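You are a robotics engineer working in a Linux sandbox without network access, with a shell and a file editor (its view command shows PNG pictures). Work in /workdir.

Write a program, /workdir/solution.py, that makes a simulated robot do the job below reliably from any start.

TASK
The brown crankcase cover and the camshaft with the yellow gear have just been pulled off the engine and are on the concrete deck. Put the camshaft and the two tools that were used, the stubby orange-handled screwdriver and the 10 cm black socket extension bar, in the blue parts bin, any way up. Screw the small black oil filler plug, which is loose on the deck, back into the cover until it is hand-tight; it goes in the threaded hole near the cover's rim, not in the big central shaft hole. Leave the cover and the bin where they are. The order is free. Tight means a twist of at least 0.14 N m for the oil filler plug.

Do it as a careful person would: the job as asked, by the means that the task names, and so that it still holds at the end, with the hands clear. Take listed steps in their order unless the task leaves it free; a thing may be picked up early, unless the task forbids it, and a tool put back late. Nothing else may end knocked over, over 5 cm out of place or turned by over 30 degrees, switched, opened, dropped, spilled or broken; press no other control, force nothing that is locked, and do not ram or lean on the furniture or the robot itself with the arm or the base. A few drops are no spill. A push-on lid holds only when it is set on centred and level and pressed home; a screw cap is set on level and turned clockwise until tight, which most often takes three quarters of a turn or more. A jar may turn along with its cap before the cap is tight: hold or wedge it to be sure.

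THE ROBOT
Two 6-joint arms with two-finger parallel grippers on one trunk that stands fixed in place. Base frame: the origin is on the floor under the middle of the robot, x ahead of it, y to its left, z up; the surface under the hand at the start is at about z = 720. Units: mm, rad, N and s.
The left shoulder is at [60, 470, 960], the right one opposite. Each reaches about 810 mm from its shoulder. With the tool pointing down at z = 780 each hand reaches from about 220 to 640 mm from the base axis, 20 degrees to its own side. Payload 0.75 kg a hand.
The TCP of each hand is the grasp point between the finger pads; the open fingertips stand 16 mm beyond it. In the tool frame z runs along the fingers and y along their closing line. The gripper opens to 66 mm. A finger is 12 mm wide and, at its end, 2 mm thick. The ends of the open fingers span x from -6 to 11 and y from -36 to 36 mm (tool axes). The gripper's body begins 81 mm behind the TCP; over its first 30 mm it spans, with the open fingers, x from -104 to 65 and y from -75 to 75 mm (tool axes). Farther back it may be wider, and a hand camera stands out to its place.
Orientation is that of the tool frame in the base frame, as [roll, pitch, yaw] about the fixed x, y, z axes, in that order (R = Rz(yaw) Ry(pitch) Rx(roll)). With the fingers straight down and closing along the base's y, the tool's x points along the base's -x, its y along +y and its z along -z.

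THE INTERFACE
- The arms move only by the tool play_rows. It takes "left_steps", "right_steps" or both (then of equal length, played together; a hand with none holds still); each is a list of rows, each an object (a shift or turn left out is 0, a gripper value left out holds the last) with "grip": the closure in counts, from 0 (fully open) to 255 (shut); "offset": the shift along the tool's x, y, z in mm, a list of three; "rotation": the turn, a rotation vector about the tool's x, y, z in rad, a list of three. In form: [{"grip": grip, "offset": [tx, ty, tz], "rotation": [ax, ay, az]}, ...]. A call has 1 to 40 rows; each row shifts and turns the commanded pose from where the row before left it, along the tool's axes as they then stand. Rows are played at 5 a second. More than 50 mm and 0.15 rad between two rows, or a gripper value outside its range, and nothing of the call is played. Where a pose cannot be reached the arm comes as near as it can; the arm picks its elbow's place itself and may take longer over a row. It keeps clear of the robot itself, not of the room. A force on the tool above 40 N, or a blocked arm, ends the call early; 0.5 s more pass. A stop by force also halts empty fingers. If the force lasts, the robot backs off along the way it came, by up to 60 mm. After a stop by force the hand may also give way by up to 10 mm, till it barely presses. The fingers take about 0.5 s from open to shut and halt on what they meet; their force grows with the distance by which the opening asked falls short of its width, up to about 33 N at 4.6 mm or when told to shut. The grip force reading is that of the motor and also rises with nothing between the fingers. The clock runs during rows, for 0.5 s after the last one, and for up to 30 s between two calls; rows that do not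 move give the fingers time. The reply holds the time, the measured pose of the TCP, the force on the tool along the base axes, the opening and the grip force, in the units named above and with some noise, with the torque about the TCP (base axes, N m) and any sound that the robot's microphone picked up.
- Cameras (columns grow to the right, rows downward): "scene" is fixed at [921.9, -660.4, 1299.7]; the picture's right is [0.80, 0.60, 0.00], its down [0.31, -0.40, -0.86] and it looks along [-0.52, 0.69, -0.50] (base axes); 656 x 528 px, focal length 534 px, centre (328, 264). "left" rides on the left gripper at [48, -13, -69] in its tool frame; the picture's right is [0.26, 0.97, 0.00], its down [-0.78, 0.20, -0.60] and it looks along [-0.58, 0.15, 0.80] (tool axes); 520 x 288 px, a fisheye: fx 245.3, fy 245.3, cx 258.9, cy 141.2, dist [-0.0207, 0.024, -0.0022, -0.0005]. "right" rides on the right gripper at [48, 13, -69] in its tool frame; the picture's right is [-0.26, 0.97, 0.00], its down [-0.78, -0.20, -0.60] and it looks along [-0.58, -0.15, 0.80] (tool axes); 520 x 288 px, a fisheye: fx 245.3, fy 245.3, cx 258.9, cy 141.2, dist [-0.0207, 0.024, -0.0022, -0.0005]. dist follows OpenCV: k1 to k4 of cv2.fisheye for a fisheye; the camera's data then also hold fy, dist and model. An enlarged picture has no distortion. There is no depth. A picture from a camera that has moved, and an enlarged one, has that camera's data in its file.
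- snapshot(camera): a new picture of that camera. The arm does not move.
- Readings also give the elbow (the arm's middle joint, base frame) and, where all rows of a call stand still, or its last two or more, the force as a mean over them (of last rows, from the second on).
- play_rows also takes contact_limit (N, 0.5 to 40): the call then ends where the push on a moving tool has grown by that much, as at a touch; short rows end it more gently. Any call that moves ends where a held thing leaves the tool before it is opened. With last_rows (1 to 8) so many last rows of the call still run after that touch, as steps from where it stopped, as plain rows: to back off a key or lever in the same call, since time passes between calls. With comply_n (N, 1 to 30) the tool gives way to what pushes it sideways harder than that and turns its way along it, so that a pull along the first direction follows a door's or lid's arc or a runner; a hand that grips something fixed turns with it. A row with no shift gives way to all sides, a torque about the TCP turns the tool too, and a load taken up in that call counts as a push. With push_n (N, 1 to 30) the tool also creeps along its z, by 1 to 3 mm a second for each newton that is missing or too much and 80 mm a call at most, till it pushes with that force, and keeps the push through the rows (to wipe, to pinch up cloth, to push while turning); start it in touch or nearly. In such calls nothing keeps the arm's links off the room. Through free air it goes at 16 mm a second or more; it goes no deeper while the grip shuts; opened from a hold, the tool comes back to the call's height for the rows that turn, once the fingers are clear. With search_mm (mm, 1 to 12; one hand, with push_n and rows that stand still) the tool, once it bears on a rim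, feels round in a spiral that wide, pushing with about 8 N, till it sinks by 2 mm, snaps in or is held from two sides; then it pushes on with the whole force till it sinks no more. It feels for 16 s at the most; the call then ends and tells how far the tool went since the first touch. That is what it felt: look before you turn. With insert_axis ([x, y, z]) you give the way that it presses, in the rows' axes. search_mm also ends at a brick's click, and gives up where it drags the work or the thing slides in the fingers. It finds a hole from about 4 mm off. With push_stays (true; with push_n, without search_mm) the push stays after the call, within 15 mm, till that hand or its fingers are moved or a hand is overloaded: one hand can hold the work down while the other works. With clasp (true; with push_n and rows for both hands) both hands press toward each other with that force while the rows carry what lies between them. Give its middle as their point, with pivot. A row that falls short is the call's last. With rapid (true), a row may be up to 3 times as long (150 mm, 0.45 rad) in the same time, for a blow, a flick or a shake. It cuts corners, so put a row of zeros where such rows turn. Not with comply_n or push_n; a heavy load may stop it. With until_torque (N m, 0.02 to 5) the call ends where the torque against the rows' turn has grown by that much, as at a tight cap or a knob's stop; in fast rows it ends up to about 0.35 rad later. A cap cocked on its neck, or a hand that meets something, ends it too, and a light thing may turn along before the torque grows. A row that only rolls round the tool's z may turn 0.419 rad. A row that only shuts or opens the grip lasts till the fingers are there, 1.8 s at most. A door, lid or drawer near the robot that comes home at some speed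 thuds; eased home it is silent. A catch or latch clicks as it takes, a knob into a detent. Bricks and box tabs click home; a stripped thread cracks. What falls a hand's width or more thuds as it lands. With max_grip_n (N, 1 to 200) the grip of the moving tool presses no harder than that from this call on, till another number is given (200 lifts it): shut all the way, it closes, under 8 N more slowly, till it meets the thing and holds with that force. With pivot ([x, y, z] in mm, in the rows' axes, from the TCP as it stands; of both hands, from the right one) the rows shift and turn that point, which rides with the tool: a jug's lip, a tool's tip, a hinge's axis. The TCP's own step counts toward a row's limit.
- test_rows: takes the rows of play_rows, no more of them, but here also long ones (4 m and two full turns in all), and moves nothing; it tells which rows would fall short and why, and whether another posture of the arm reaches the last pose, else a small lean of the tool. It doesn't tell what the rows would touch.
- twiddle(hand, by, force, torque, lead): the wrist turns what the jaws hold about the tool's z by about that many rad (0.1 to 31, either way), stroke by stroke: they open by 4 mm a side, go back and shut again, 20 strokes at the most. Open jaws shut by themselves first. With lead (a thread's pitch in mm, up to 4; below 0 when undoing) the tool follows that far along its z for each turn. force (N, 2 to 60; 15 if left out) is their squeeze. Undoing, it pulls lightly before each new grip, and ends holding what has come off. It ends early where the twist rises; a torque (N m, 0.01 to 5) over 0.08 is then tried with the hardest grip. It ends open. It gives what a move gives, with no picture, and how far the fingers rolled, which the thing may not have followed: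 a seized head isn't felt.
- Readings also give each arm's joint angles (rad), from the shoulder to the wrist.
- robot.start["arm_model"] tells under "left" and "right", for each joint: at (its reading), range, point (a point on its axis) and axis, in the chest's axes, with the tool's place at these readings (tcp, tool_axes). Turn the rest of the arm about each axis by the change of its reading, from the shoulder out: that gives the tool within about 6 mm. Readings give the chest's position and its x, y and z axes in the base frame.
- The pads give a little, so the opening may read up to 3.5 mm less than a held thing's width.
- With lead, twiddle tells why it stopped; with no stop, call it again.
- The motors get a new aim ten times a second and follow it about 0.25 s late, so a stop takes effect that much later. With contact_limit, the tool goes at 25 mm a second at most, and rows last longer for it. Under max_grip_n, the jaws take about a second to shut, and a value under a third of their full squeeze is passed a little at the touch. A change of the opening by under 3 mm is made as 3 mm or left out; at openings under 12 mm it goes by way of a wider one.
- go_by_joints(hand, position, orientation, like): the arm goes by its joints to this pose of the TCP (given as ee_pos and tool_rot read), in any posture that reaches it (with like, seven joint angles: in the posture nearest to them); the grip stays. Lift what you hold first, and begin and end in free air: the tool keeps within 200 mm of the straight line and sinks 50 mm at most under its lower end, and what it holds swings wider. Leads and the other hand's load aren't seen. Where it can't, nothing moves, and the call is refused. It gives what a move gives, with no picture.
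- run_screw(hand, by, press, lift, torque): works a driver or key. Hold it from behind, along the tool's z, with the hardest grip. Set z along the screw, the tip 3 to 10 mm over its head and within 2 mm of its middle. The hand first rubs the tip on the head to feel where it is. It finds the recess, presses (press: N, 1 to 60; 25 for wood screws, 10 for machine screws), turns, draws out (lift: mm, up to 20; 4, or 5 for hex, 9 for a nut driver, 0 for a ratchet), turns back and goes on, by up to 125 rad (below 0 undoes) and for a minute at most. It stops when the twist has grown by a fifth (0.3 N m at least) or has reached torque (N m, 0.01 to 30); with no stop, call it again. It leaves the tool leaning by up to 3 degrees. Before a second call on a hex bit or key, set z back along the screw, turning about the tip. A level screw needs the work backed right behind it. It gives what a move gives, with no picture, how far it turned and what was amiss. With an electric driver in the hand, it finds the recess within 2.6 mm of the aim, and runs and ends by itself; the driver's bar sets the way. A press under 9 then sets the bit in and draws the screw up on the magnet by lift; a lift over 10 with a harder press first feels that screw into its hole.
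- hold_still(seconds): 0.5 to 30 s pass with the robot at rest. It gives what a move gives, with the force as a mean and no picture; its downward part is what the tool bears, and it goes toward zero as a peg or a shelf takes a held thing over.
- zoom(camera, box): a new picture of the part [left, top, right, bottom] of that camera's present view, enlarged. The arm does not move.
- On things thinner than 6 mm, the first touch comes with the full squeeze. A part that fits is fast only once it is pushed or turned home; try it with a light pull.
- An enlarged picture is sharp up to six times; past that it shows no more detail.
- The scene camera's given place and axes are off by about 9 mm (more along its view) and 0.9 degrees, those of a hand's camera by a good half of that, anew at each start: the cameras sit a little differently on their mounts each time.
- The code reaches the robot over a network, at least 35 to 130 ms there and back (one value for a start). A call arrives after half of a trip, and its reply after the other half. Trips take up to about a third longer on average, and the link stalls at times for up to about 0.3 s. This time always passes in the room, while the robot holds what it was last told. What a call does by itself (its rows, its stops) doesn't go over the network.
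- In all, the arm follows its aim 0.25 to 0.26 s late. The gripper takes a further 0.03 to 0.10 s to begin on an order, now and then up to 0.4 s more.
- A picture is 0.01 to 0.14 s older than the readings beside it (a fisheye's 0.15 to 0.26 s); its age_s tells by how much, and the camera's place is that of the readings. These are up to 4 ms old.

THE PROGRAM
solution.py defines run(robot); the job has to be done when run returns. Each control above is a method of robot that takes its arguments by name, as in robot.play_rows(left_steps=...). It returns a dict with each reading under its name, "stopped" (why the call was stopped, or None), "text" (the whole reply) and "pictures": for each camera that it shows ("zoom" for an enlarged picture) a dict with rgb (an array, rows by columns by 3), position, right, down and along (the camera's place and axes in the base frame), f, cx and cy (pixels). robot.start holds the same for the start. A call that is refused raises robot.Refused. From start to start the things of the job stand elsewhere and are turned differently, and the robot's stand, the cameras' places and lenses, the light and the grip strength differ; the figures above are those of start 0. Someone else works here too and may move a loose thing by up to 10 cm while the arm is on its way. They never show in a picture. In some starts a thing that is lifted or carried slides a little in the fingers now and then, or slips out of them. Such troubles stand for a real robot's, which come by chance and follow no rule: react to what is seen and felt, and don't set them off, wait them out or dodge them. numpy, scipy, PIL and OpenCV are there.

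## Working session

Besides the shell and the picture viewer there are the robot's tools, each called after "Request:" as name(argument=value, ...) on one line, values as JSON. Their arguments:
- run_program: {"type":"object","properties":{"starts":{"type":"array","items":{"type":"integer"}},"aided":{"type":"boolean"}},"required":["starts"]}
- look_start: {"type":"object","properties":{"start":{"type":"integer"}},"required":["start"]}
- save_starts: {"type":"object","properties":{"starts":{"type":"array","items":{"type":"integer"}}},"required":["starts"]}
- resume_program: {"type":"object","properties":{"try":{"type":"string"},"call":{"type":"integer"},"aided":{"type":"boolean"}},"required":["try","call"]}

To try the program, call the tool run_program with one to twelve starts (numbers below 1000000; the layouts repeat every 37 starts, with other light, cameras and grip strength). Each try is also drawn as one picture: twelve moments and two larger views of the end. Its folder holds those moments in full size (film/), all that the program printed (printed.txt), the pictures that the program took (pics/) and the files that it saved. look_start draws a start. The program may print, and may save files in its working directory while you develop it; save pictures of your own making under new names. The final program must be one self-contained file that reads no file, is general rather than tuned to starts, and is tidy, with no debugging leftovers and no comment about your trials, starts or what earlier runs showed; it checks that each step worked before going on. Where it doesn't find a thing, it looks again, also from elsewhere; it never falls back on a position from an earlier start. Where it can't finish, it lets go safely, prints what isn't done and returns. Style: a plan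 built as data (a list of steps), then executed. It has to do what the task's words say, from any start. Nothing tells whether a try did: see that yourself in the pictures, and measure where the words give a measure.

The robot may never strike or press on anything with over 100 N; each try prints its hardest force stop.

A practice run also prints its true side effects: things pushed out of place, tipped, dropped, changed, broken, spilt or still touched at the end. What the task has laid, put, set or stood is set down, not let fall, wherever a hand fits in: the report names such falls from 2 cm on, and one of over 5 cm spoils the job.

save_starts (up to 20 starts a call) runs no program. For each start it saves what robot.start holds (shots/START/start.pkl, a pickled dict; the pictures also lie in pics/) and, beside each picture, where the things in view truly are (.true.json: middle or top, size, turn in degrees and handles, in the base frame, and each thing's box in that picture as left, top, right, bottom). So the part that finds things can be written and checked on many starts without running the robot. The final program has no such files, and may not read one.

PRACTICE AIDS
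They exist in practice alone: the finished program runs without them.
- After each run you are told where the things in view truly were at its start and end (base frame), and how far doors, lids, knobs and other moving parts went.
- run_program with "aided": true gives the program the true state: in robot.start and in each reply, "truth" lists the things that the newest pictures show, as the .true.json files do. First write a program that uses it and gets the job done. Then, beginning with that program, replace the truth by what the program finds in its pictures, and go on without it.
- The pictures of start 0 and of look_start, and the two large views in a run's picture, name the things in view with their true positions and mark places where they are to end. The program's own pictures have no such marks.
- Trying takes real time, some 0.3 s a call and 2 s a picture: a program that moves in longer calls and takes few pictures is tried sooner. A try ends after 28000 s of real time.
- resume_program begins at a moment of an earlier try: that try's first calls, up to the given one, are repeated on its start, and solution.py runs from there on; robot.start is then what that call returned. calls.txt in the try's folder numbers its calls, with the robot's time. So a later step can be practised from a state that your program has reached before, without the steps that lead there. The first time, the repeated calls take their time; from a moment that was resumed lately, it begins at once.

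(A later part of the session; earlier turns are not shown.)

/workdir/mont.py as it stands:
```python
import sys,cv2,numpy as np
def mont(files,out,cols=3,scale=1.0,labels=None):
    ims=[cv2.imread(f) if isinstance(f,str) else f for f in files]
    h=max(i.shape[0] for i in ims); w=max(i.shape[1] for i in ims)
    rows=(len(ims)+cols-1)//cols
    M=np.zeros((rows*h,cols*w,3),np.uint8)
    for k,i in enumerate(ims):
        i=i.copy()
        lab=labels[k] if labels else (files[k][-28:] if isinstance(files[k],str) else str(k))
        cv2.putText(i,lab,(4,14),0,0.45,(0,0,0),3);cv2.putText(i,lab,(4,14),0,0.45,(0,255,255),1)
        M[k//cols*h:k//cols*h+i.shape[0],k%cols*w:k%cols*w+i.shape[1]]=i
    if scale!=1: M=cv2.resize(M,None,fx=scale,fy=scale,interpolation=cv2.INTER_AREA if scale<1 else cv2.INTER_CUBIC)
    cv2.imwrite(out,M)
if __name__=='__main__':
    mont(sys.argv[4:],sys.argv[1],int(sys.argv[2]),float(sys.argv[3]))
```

View /workdir/v/a.png

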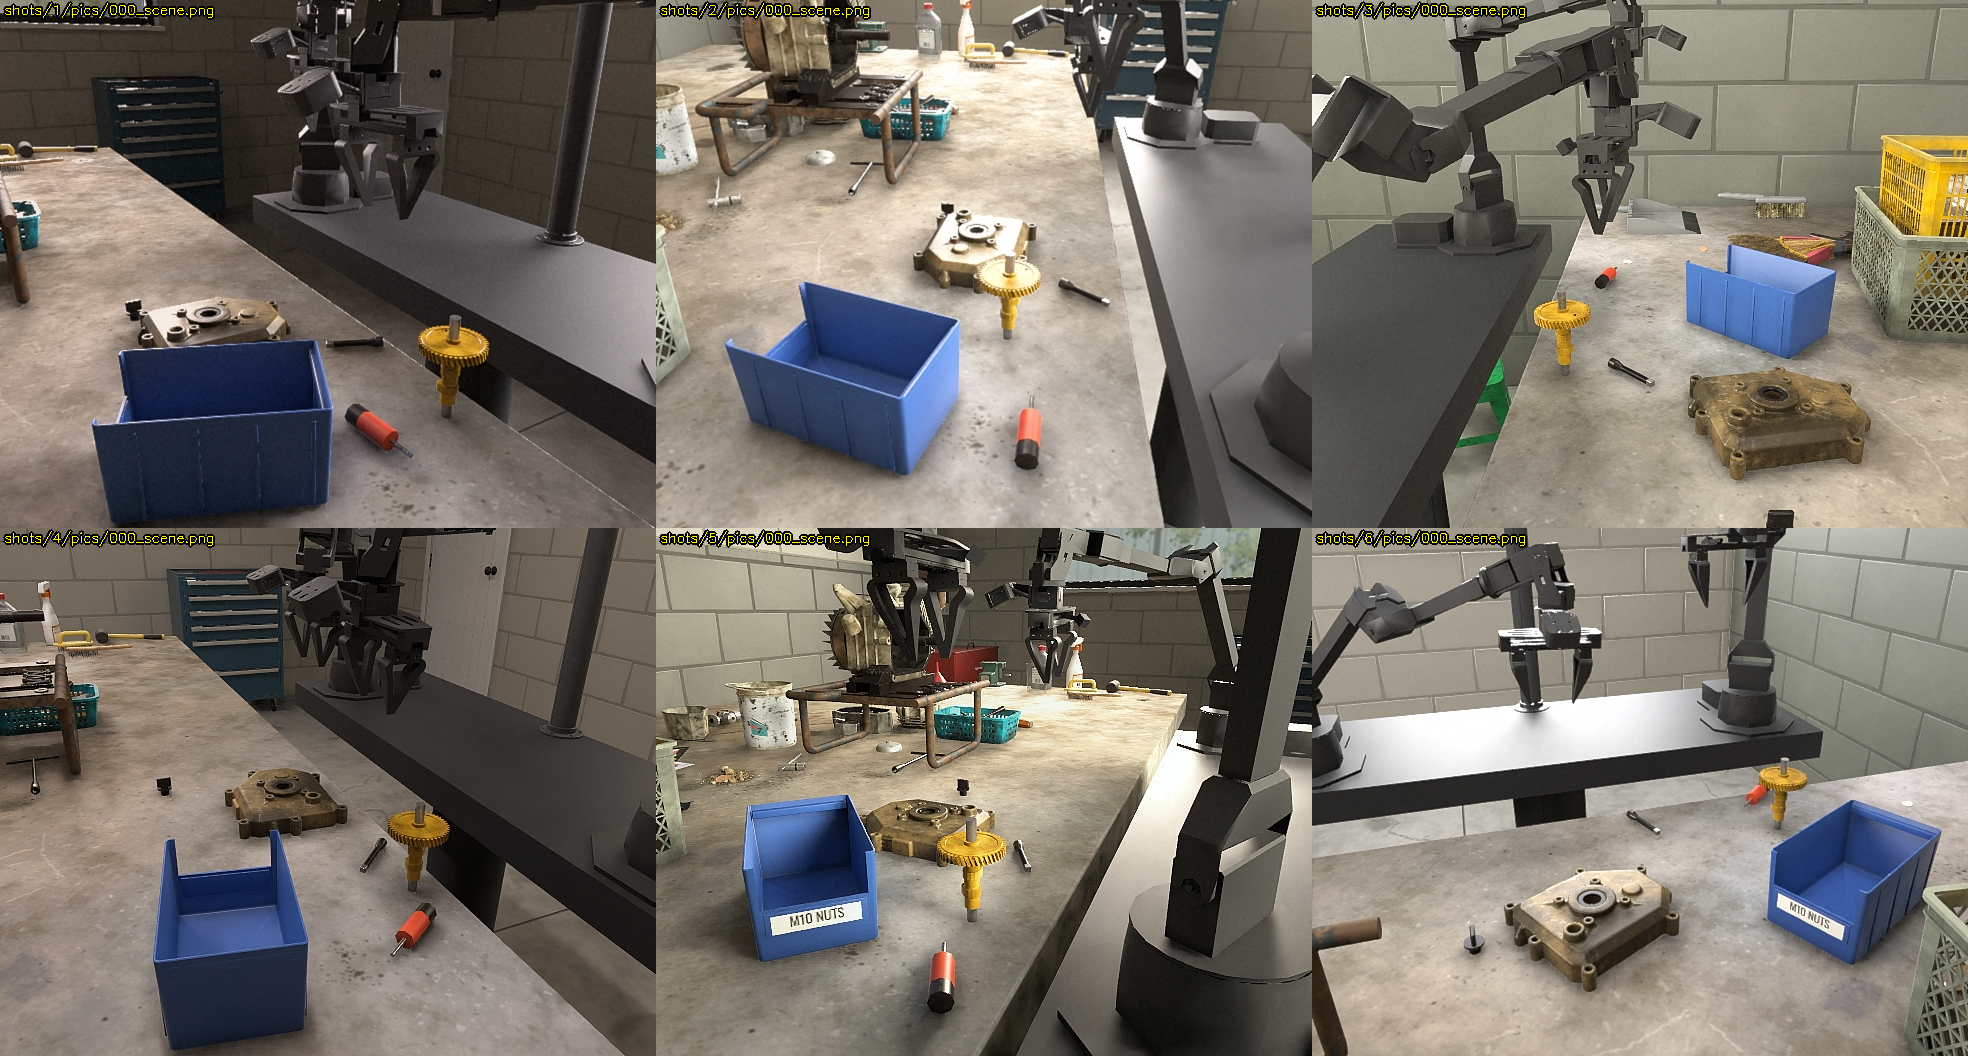

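View /workdir/v/b.png

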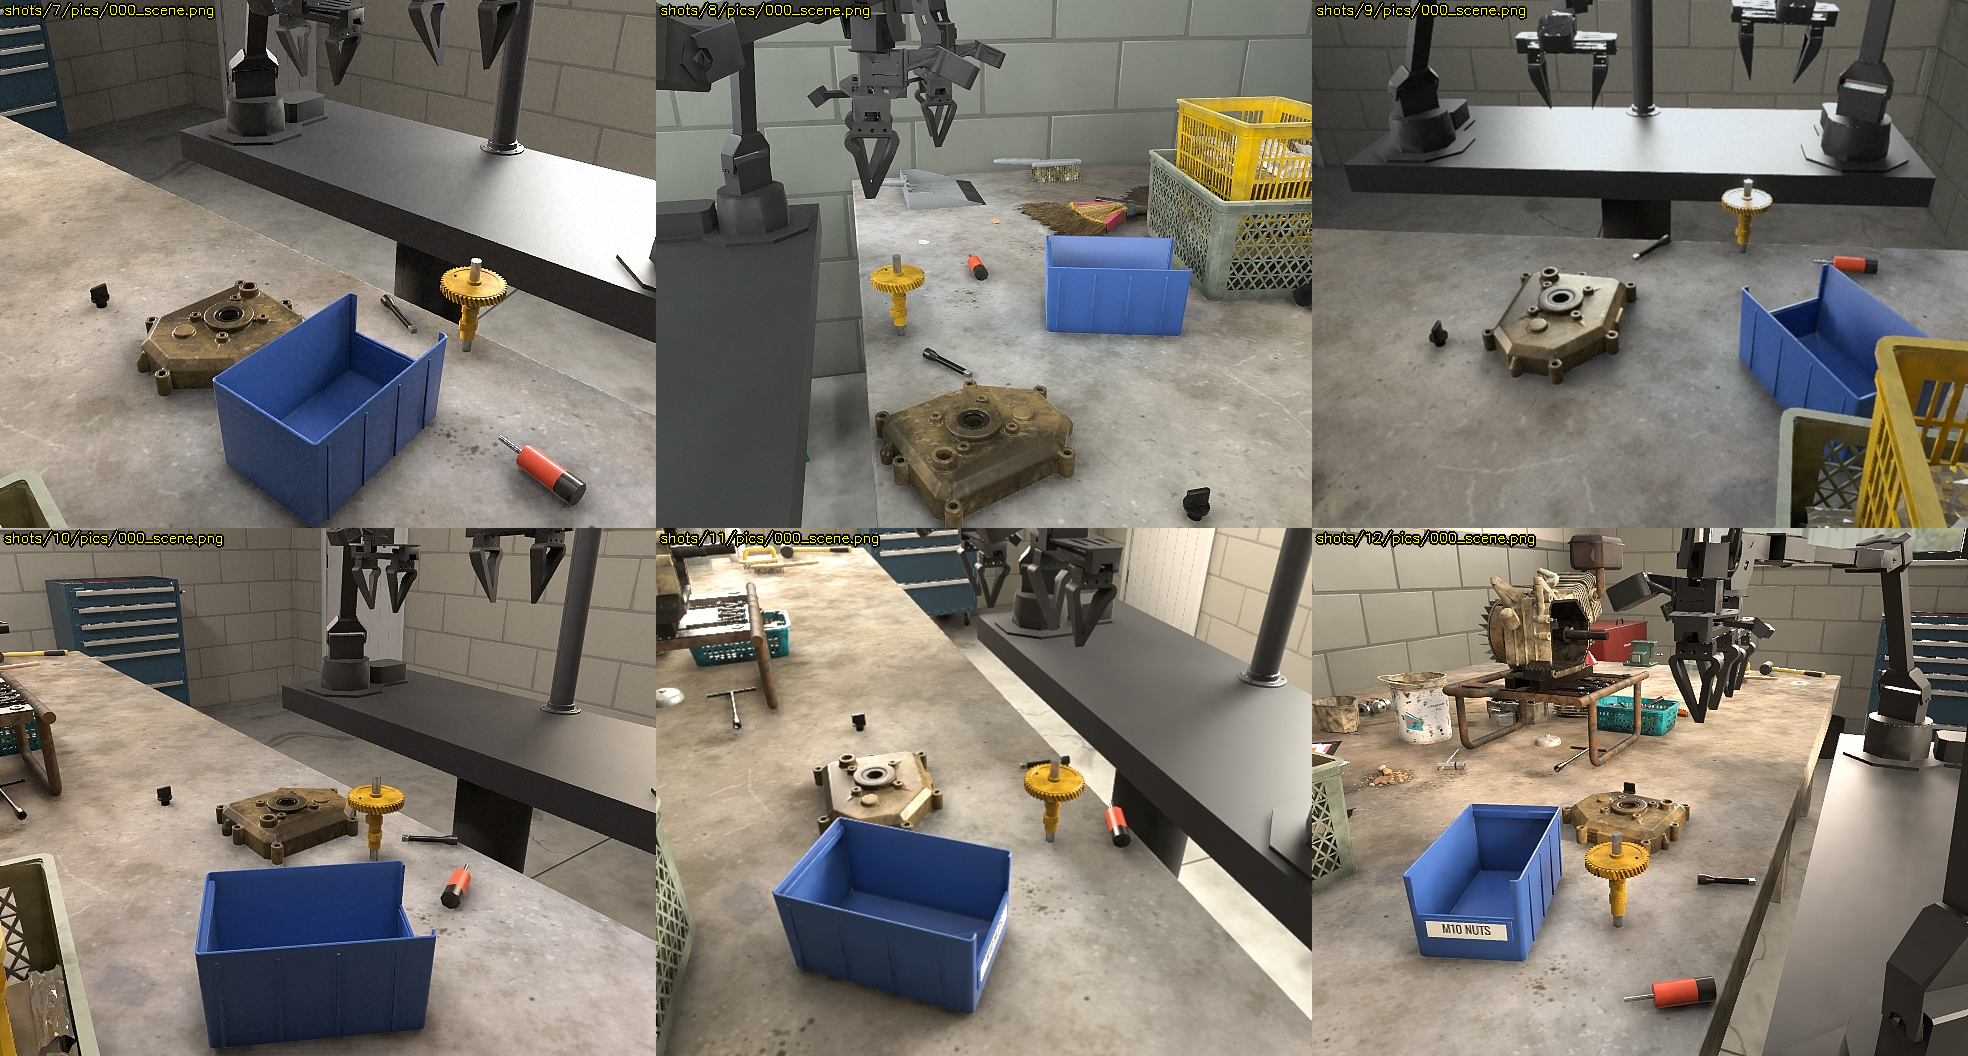

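```bash
cd /workdir; python3 - <<'E'
import json,pickle,glob,numpy as np
for s in range(37):
    T={}
    for c in ['scene','left','right']:
        for t in json.load(open(f'shots/{s}/pics/000_{c}.true.json'))['things']:
            if 'centre' in t: T[t['name']]=t
    st=pickle.load(open(f'shots/{s}/start.pkl','rb'))
    print(s,'cam',st['pictures']['scene']['position'].round(),'f',st['pictures']['scene']['f'],st['pictures']['left']['f'],st['pictures']['right']['f'],' | '.join(f"{n[:4]} {t['centre'][0]:.0f},{t['centre'][1]:.0f},{t['foot_top_z'][0]:.0f} y{t['yaw']:.0f}" for n,t in sorted(T.items())))
E
python3 mont.py v/a.png 4 0.75 shots/{13,14,15,16,17,18,19,20,21,22,23,24}/pics/000_scene.png;python3 mont.py v/b.png 4 0.75 shots/{25,26,27,28,29,30,31,32,33,34,35,36}/pics/000_scene.png
```

```text
0 cam [ 922. -660. 1300.] f 534.4 245.3 245.3 cams 335,174,720 y13 | cran 593,-159,720 y15 | exte 362,-99,720 y-177 | part 689,204,720 y7 | stub 507,376,719 y-1
1 cam [ 741.  695. 1186.] f 586.9 245.3 245.3 cams 260,213,720 y-158 | cran 448,-145,720 y178 | exte 260,-9,720 y-66 | part 559,164,720 y67 | stub 371,215,719 y97
2 cam [ 356.  911. 1264.] f 570.0 245.3 245.3 cams 390,205,720 y170 | cran 469,-31,720 y85 | exte 272,77,720 y110 | oil  550,-190,720 y0 | part 573,378,720 y74 | stub 348,397,719 y-91
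3 cam [ 413. -771. 1224.] f 593.1 245.3 245.3 cams 272,108,720 y-83 | cran 594,-28,720 y12 | exte 379,101,720 y-79 | oil  550,-240,720 y0 | part 613,286,720 y-133 | stub 316,530,719 y74
4 cam [ 718.  833. 1216.] f 551.9 245.3 245.3 cams 304,242,720 y-176 | cran 398,-99,720 y-94 | exte 318,140,720 y3 | oil  600,-240,720 y0 | part 601,301,720 y-12 | stub 369,342,719 y33
5 cam [  77.  847. 1126.] f 549.7 245.3 245.3 cams 356,242,720 y-122 | cran 566,9,720 y-2 | exte 358,35,720 y83 | oil  600,-240,720 y0 | part 578,301,720 y-136 | stub 332,375,719 y-64
6 cam [1242. -162. 1289.] f 581.3 245.3 245.3 cams 363,396,720 y123 | cran 542,-5,720 y117 | exte 272,147,720 y-17 | oil  550,-190,720 y0 | part 625,372,720 y26 | stub 245,407,719 y-50
7 cam [ 988.  643. 1291.] f 652.7 245.3 245.3 cams 299,254,720 y-129 | cran 537,-5,720 y-5 | exte 301,131,720 y29 | part 561,239,720 y-88 | stub 446,442,719 y-100
8 cam [ 259. -751. 1249.] f 622.4 245.3 245.3 cams 314,187,720 y81 | cran 391,-129,720 y20 | exte 375,69,720 y-89 | part 691,178,720 y74 | stub 493,424,719 y92
9 cam [1249.  158. 1290.] f 580.4 245.3 245.3 cams 287,238,720 y170 | cran 550,-59,720 y-5 | exte 297,64,720 y-78 | oil  600,-240,720 y0 | part 660,335,720 y-61 | stub 342,417,719 y-97
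10 cam [1019.  742. 1202.] f 588.3 245.3 245.3 cams 459,119,720 y-55 | cran 498,-60,720 y-179 | exte 345,135,720 y-85 | part 717,313,720 y-120 | stub 419,266,719 y-151
11 cam [ 684.  827. 1300.] f 583.7 245.3 245.3 cams 336,189,720 y-95 | cran 567,-2,720 y86 | exte 246,-19,720 y-49 | oil  550,-290,720 y0 | part 600,321,720 y-128 | stub 224,195,719 y-111
12 cam [ 138.  776. 1190.] f 549.6 245.3 245.3 cams 424,166,720 y142 | cran 551,-139,720 y-5 | exte 307,-2,720 y163 | oil  600,-290,720 y0 | part 605,201,720 y-163 | stub 304,287,719 y32
13 cam [ 619. 1032. 1171.] f 582.9 245.3 245.3 cams 421,280,720 y-124 | cran 452,29,720 y90 | exte 249,157,720 y-137 | oil  550,-190,720 y0 | part 668,323,720 y-152 | stub 366,512,719 y-99
14 cam [1053.  666. 1264.] f 601.0 245.3 245.3 cams 351,253,720 y-14 | cran 567,-49,720 y161 | exte 340,40,720 y-109 | oil  650,-240,720 y0 | part 646,289,720 y159 | stub 370,441,719 y55
15 cam [ 651.  876. 1242.] f 562.9 245.3 245.3 cams 386,257,720 y126 | cran 550,-5,720 y-16 | exte 294,56,720 y-48 | part 679,304,720 y139 | stub 470,411,719 y34
16 cam [ 134.  802. 1260.] f 581.6 245.3 245.3 cams 340,259,720 y-56 | cran 552,7,720 y-148 | exte 289,134,720 y-73 | oil  600,-240,720 y0 | part 686,297,720 y-83 | stub 439,300,719 y-99
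17 cam [ 810. -878. 1305.] f 642.8 245.3 245.3 cams 375,28,720 y18 | cran 339,-337,720 y-8 | exte 283,-76,720 y-47 | oil  255,-523,720 y-45 | part 660,-133,720 y12 | stub 474,150,719 y27
18 cam [1072.  718. 1238.] f 564.1 245.3 245.3 cams 409,323,720 y-56 | cran 589,46,720 y-7 | exte 370,90,720 y12 | oil  650,-190,720 y0 | part 723,347,720 y-14 | stub 524,408,719 y-57
19 cam [ 794.  762. 1300.] f 650.7 245.3 245.3 cams 410,154,720 y161 | cran 487,-180,720 y-174 | exte 293,62,720 y-15 | part 612,230,720 y-36 | stub 337,339,719 y-116
20 cam [ 409.  869. 1293.] f 630.7 245.3 245.3 cams 382,289,720 y53 | cran 548,-70,720 y-160 | exte 240,187,720 y-148 | oil  550,-240,720 y0 | part 566,241,720 y-172 | stub 235,337,719 y72
21 cam [ 360. 1004. 1283.] f 553.2 245.3 245.3 cams 352,297,720 y-20 | cran 471,-9,720 y80 | exte 276,132,720 y169 | oil  550,-190,720 y0 | part 649,364,720 y-155 | stub 408,550,719 y18
22 cam [  51.  953. 1141.] f 549.8 245.3 245.3 cams 345,307,720 y104 | cran 464,-24,720 y163 | exte 465,256,720 y-153 | oil  600,-190,720 y0 | part 702,275,720 y106 | stub 309,507,719 y90
23 cam [1150.  416. 1214.] f 597.4 245.3 245.3 cams 326,145,720 y62 | cran 578,-119,720 y141 | exte 303,17,720 y-56 | part 669,177,720 y95 | stub 307,287,719 y103
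24 cam [1583. -304. 1420.] f 725.3 245.3 245.3 cams 435,198,720 y119 | cran 461,-38,720 y145 | exte 284,183,717 y97 | oil  600,-240,720 y0 | part 687,312,720 y51 | stub 395,366,719 y-18
25 cam [ 545.  876. 1216.] f 618.1 245.3 245.3 cams 391,228,720 y-179 | cran 518,-105,720 y-5 | exte 319,-14,720 y47 | oil  600,-290,720 y0 | part 638,189,720 y-138 | stub 320,363,719 y168
26 cam [ 561. -811. 1124.] f 662.5 245.3 245.3 cams 350,211,720 y-78 | cran 569,-109,720 y25 | exte 294,71,720 y-126 | part 642,209,720 y-78 | stub 476,411,719 y50
27 cam [1063.  536. 1227.] f 611.2 245.3 245.3 cams 355,173,720 y2 | cran 564,-105,720 y3 | exte 324,10,720 y116 | part 634,263,720 y105 | stub 338,287,719 y-79
28 cam [ 640.  972. 1311.] f 590.7 245.3 245.3 cams 363,298,720 y-25 | cran 555,-11,720 y104 | exte 291,89,720 y-15 | part 708,315,720 y-22 | stub 437,520,719 y71
29 cam [ 253. 1003. 1312.] f 549.2 245.3 245.3 cams 383,387,720 y-120 | cove 762,-519,901 y103 | cran 548,29,720 y153 | exte 267,118,720 y168 | oil  550,-190,720 y0 | part 609,348,720 y-69 | stub 279,522,719 y129
30 cam [1203. -112. 1262.] f 609.5 245.3 245.3 cams 326,233,720 y-102 | cran 546,-94,720 y-7 | exte 262,37,720 y12 | oil  550,-290,720 y0 | part 617,178,720 y-18 | stub 391,394,719 y-4
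31 cam [ 217. -786. 1326.] f 712.4 245.3 245.3 cams 247,266,720 y-162 | cran 562,-80,720 y-129 | exte 227,-48,718 y90 | oil  550,-290,720 y0 | part 578,195,720 y-90 | stub 252,414,719 y139
32 cam [  75.  805. 1201.] f 575.6 245.3 245.3 cams 291,194,720 y83 | cran 442,-96,720 y9 | exte 411,210,720 y-167 | part 670,288,720 y123 | stub 413,388,719 y-176
33 cam [  349. -1061.  1434.] f 725.3 245.3 245.3 cams 333,259,720 y76 | cran 408,-86,720 y179 | exte 244,101,720 y-73 | part 645,256,720 y-47 | stub 385,394,719 y123
34 cam [ 863.  716. 1273.] f 617.8 245.3 245.3 cams 250,259,720 y-72 | cran 324,-146,720 y109 | exte 236,129,720 y72 | part 658,255,720 y-54 | stub 424,246,719 y-99
35 cam [ 840.  809. 1180.] f 640.8 245.3 245.3 cams 349,167,720 y-157 | cran 601,-215,720 y-20 | exte 362,49,720 y89 | oil  650,-390,720 y0 | part 558,156,720 y164 | stub 452,368,719 y157
36 cam [ 112.  866. 1160.] f 571.1 245.3 245.3 cams 473,258,720 y147 | cran 588,-75,720 y14 | exte 374,55,720 y-121 | part 683,346,720 y-177 | stub 473,440,719 y-80
```

View /workdir/v/a.png

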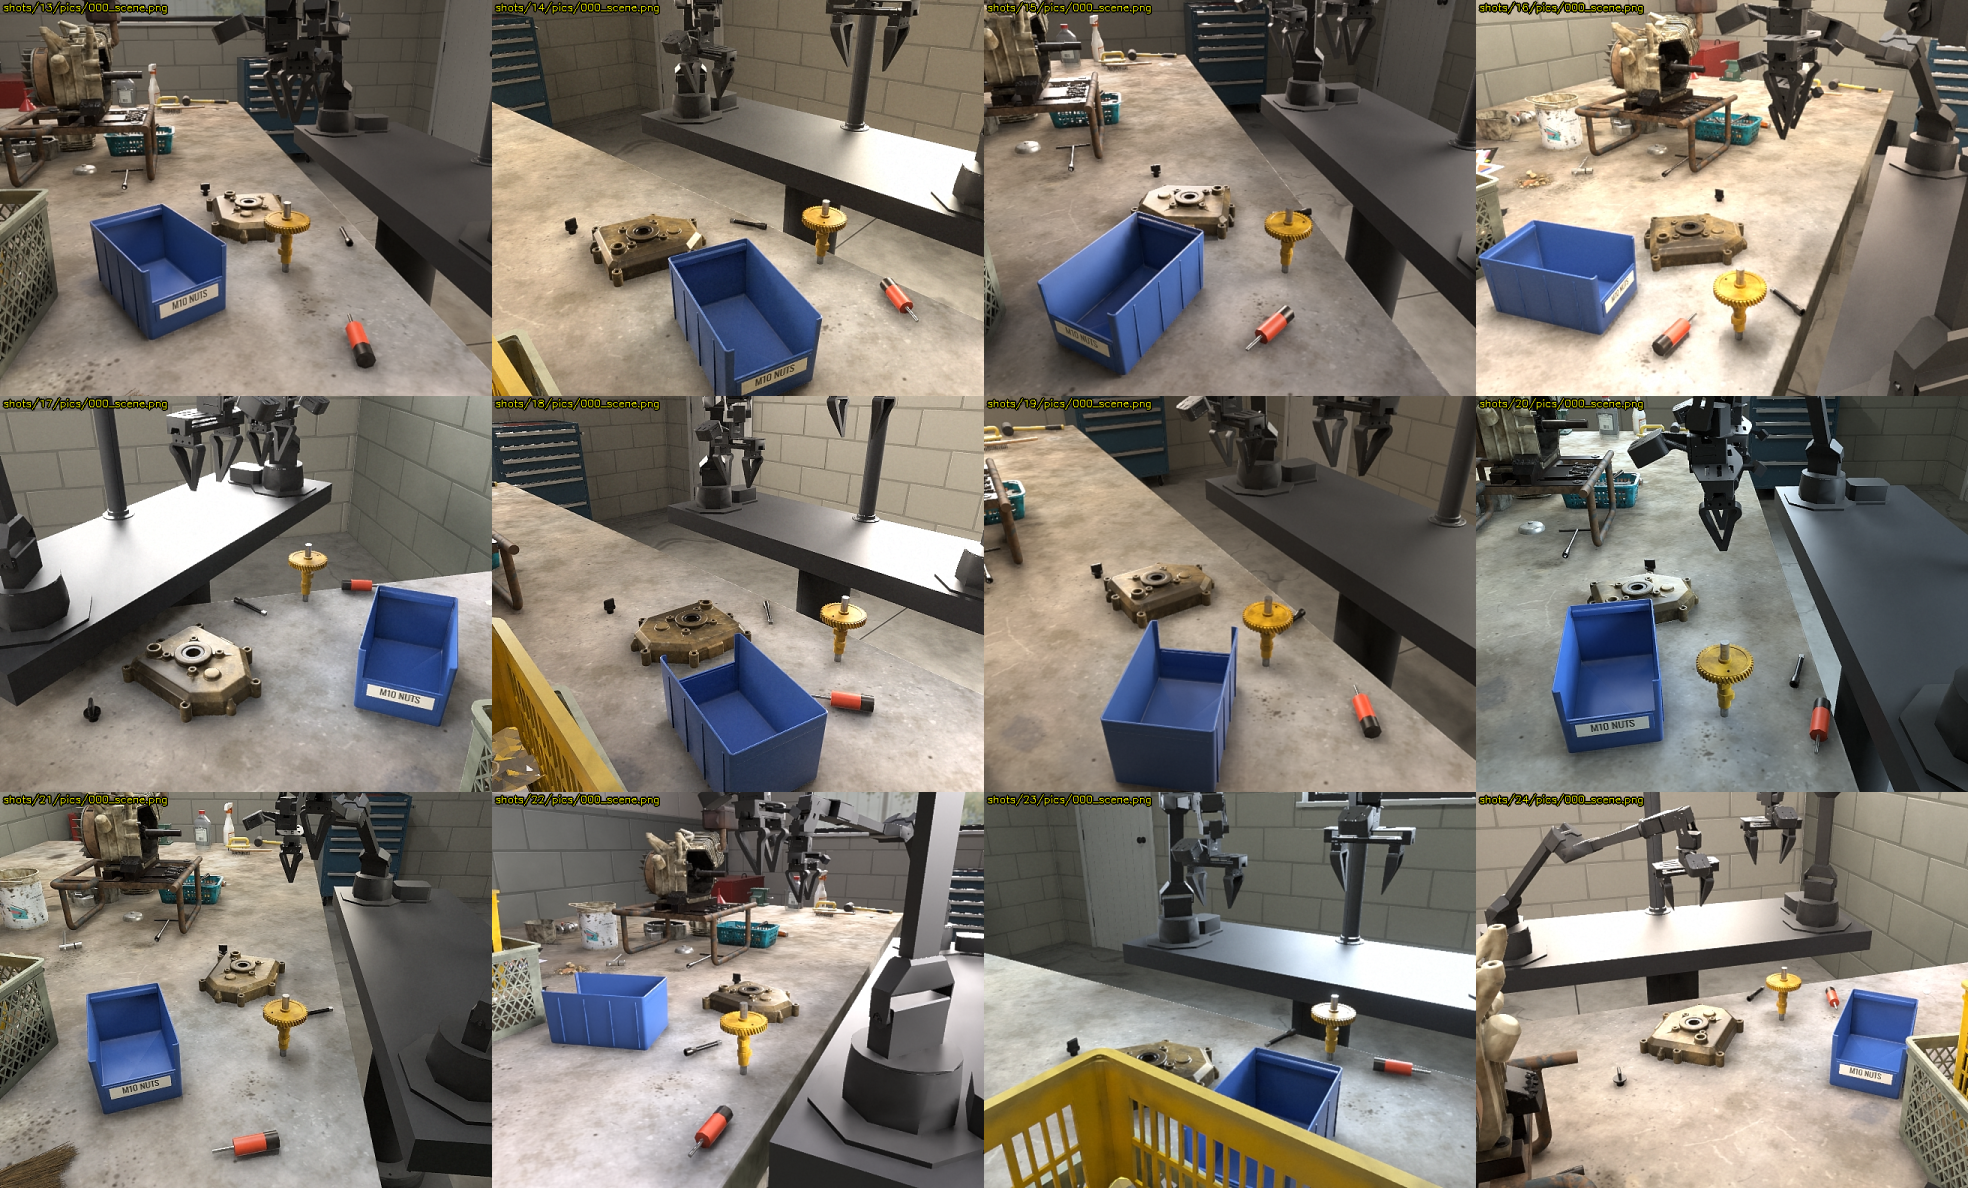

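View /workdir/v/b.png

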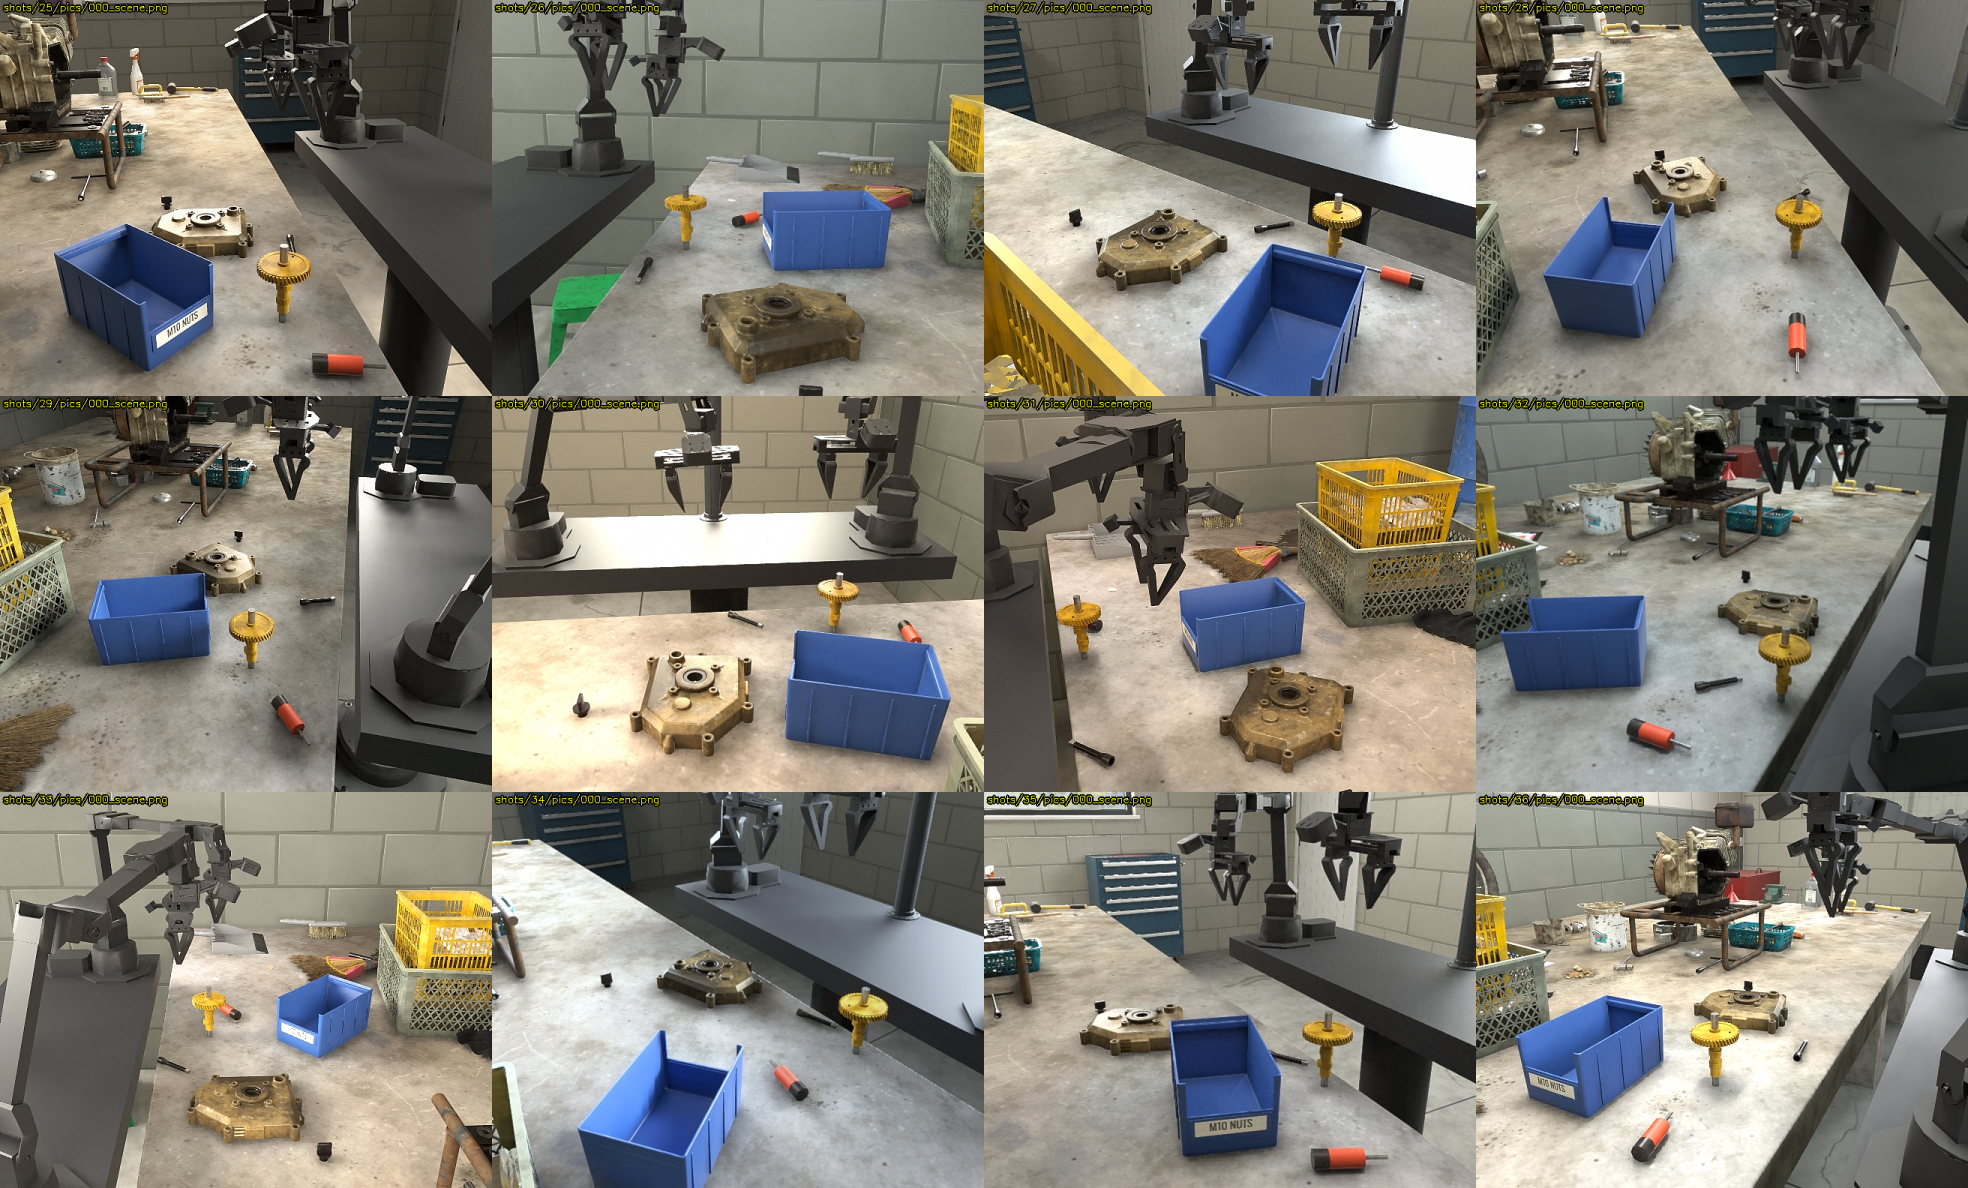

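```bash
cd /workdir; cat > solution.py <<'E'
import numpy as np, pickle, os, time, sys
from scipy.spatial.transform import Rotation as Rot
LOG=[]
def rec(name,r):
    LOG.append((name,r)); print('##',name,'\n',r['text']); return r
def pose(r,h):
    return np.array(r[h+'_ee_pos']),Rot.from_euler('xyz',r[h+'_tool_rot']).as_matrix()
def rows(p,R,p1,R1,step=30,rstep=0.12):
    rv=Rot.from_matrix(R.T@R1).as_rotvec()
    n=int(max(1,np.ceil(np.linalg.norm(p1-p)/step),np.ceil(np.linalg.norm(rv)/rstep)))
    out=[]
    for k in range(n):
        Rk=R@Rot.from_rotvec(rv*k/n).as_matrix()
        out.append({'offset':list(map(float,Rk.T@(p1-p)/n)),'rotation':list(map(float,rv/n))})
    return out
def run(robot):
    print(os.getcwd(),os.listdir('.'),[a for a in dir(robot) if a[0]!='_'])
    r=rec('start',robot.start)
    print(r.get('truth'))
    z=rec('zoom grip',robot.zoom(camera='scene',box=[120,0,270,130]))
    z=rec('zoom grip2',robot.zoom(camera='scene',box=[280,0,430,130]))
    z=rec('zoom plug',robot.zoom(camera='scene',box=[230,430,320,500]))
    z=rec('zoom cover',robot.zoom(camera='scene',box=[250,310,440,460]))
    z=rec('zoom cam',robot.zoom(camera='scene',box=[290,180,400,270]))
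    p,R=pose(r,'right')
    D=np.diag([-1.,1,-1])
    p1=np.array([480,-200,900.])
    print(robot.test_rows(right_steps=rows(p,R,p1,D)))
    r=rec('move',robot.play_rows(right_steps=rows(p,R,p1,D)))
    print(r.keys(),r['pictures'].keys())
    r=rec('still',robot.play_rows(right_steps=[{}]*3))
    r=rec('still',robot.play_rows(right_steps=[{}]*3))
    r=rec('snap',robot.snapshot(camera='right'))
    r=rec('zoom',robot.zoom(camera='right',box=[160,20,360,220]))
    r=rec('zoom',robot.zoom(camera='right',box=[0,0,520,288]))
    for k in range(3):
        r=rec('dx',robot.play_rows(right_steps=[{'offset':[2,0,0]}]))
    for k in range(3):
        r=rec('dz',robot.play_rows(right_steps=[{'offset':[0,0,-2]}]))
    r=rec('shut',robot.play_rows(right_steps=[{'grip':255}]))
    r=rec('snap',robot.snapshot(camera='right'))
    r=rec('half',robot.play_rows(right_steps=[{'grip':128}]))
    r=rec('snap',robot.snapshot(camera='right'))
    pickle.dump(LOG,open('log.pkl','wb'))
E
```

```text
(no output)
```

Request:
run_program(starts=[0], aided=true)

```text
start 0: the program ran to its end; ended at 14 s after 22 calls; force stops 0; side effects: none; picture: runs/003_start0/film.png
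truly, at the start (base frame, mm): camshaft middle [335.0, 174.0, 793.0], turned 13.0 degrees; parts bin top [689.0, 204.0, 724.0], turned 7.0 degrees; stubby screwdriver middle [507.0, 376.0, 734.0], turned -1.0 degrees; parts bin middle [689.0, 204.0, 782.0], turned 7.0 degrees; extension bar middle [362.0, -99.0, 729.0], turned -177.0 degrees; crankcase cover middle [593.0, -159.0, 748.0], turned 15.0 degrees
truly, at the end (base frame, mm): camshaft middle [335.0, 174.0, 793.0], turned 13.0 degrees; parts bin top [689.0, 204.0, 724.0], turned 7.0 degrees; stubby screwdriver middle [507.0, 376.0, 734.0], turned -1.0 degrees; parts bin middle [689.0, 204.0, 782.0], turned 7.0 degrees; extension bar middle [362.0, -99.0, 729.0], turned -177.0 degrees; crankcase cover middle [593.0, -159.0, 748.0], turned 15.0 degrees; oil filler plug middle [600.0, -340.0, 738.0], turned 0.0 degrees
 1.0]]
## dz 
 time_s: 11.5
left_ee_pos: [323.8, 143.9, 1031.5]
left_tool_rot: [3.131, -0.007, -3.141]
left_ft_force: [-0.6, 1.0, -0.8]
left_moment: [-0.12, -0.13, 0.02]
left_grip_width: 66.0
left_grasp_force: 0.3
left_joint angles: [0.89, 0.215, 0.0, 1.388, 0.0, 1.553, 0.888]
left_elbow: [136.9, 375.1, 1240.1]
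right_ee_pos: [473.2, -200.7, 897.1]
right_tool_rot: [-3.134, -0.014, -3.14]
right_ft_force: [-3.6, -2.4, -3.3]
right_moment: [0.19, -0.41, 0.04]
right_grip_width: 66.0
right_grasp_force: 0.0
right_joint angles: [0.576, 0.555, 0.0, 1.306, 0.002, 1.295, 0.574]
right_elbow: [234.8, -356.1, 1183.0]
right joints allow a turn about the tool's z of: [2.443, -3.491]
chest position: [-0.0, -0.1, 960.1]
chest axes: [[1.0, 0.0, 0.0], [0.0, 1.0, 0.0], [0.0, 0.0, 1.0]]
## shut 
 time_s: 12.7
left_ee_pos: [323.8, 144.0, 1031.5]
left_tool_rot: [3.131, -0.007, -3.141]
left_ft_force: [-0.7, 0.8, -0.3]
left_mean force: [-0.89, 1.22, -0.78]
left_moment: [-0.13, -0.1, 0.01]
left_grip_width: 66.0
left_grasp_force: 0.2
left_joint angles: [0.89, 0.215, 0.0, 1.388, 0.0, 1.553, 0.888]
left_elbow: [136.9, 375.1, 1240.1]
right_ee_pos: [473.2, -200.5, 897.4]
right_tool_rot: [-3.137, -0.014, -3.14]
right_ft_force: [-0.3, -0.6, -3.0]
right_mean force: [-0.45, -0.55, -3.75]
right_moment: [0.12, -0.29, 0.04]
right_grip_width: 0.0
right_grasp_force: 23.9
right_joint angles: [0.578, 0.555, 0.0, 1.306, 0.003, 1.295, 0.574]
right_elbow: [234.8, -356.1, 1183.0]
right joints allow a turn about the tool's z of: [2.443, -3.491]
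chest position: [-0.0, -0.1, 960.1]
chest axes: [[1.0, 0.0, 0.0], [0.0, 1.0, 0.0], [0.0, 0.0, 1.0]]
## snap 
 taken
## half 
 time_s: 13.9
left_ee_pos: [323.8, 144.0, 1031.5]
left_tool_rot: [3.131, -0.007, -3.141]
left_ft_force: [-1.2, 0.1, -1.5]
left_mean force: [-0.94, 0.97, -0.54]
left_moment: [-0.15, -0.09, 0.04]
left_grip_width: 66.0
left_grasp_force: 0.1
left_joint angles: [0.89, 0.215, 0.0, 1.386, 0.0, 1.553, 0.888]
left_elbow: [136.9, 375.1, 1240.1]
right_ee_pos: [473.2, -200.2, 898.2]
right_tool_rot: [-3.136, -0.012, -3.14]
right_ft_force: [0.1, -1.4, -2.6]
right_mean force: [-0.21, -0.49, -3.76]
right_moment: [0.09, -0.29, 0.0]
right_grip_width: 33.0
right_grasp_force: 0.0
right_joint angles: [0.578, 0.555, 0.0, 1.306, 0.003, 1.295, 0.574]
right_elbow: [234.9, -356.0, 1183.8]
right joints allow a turn about the tool's z of: [2.443, -3.491]
chest position: [-0.0, -0.1, 960.1]
chest axes: [[1.0, 0.0, 0.0], [0.0, 1.0, 0.0], [0.0, 0.0, 1.0]]
## snap 
 taken
```

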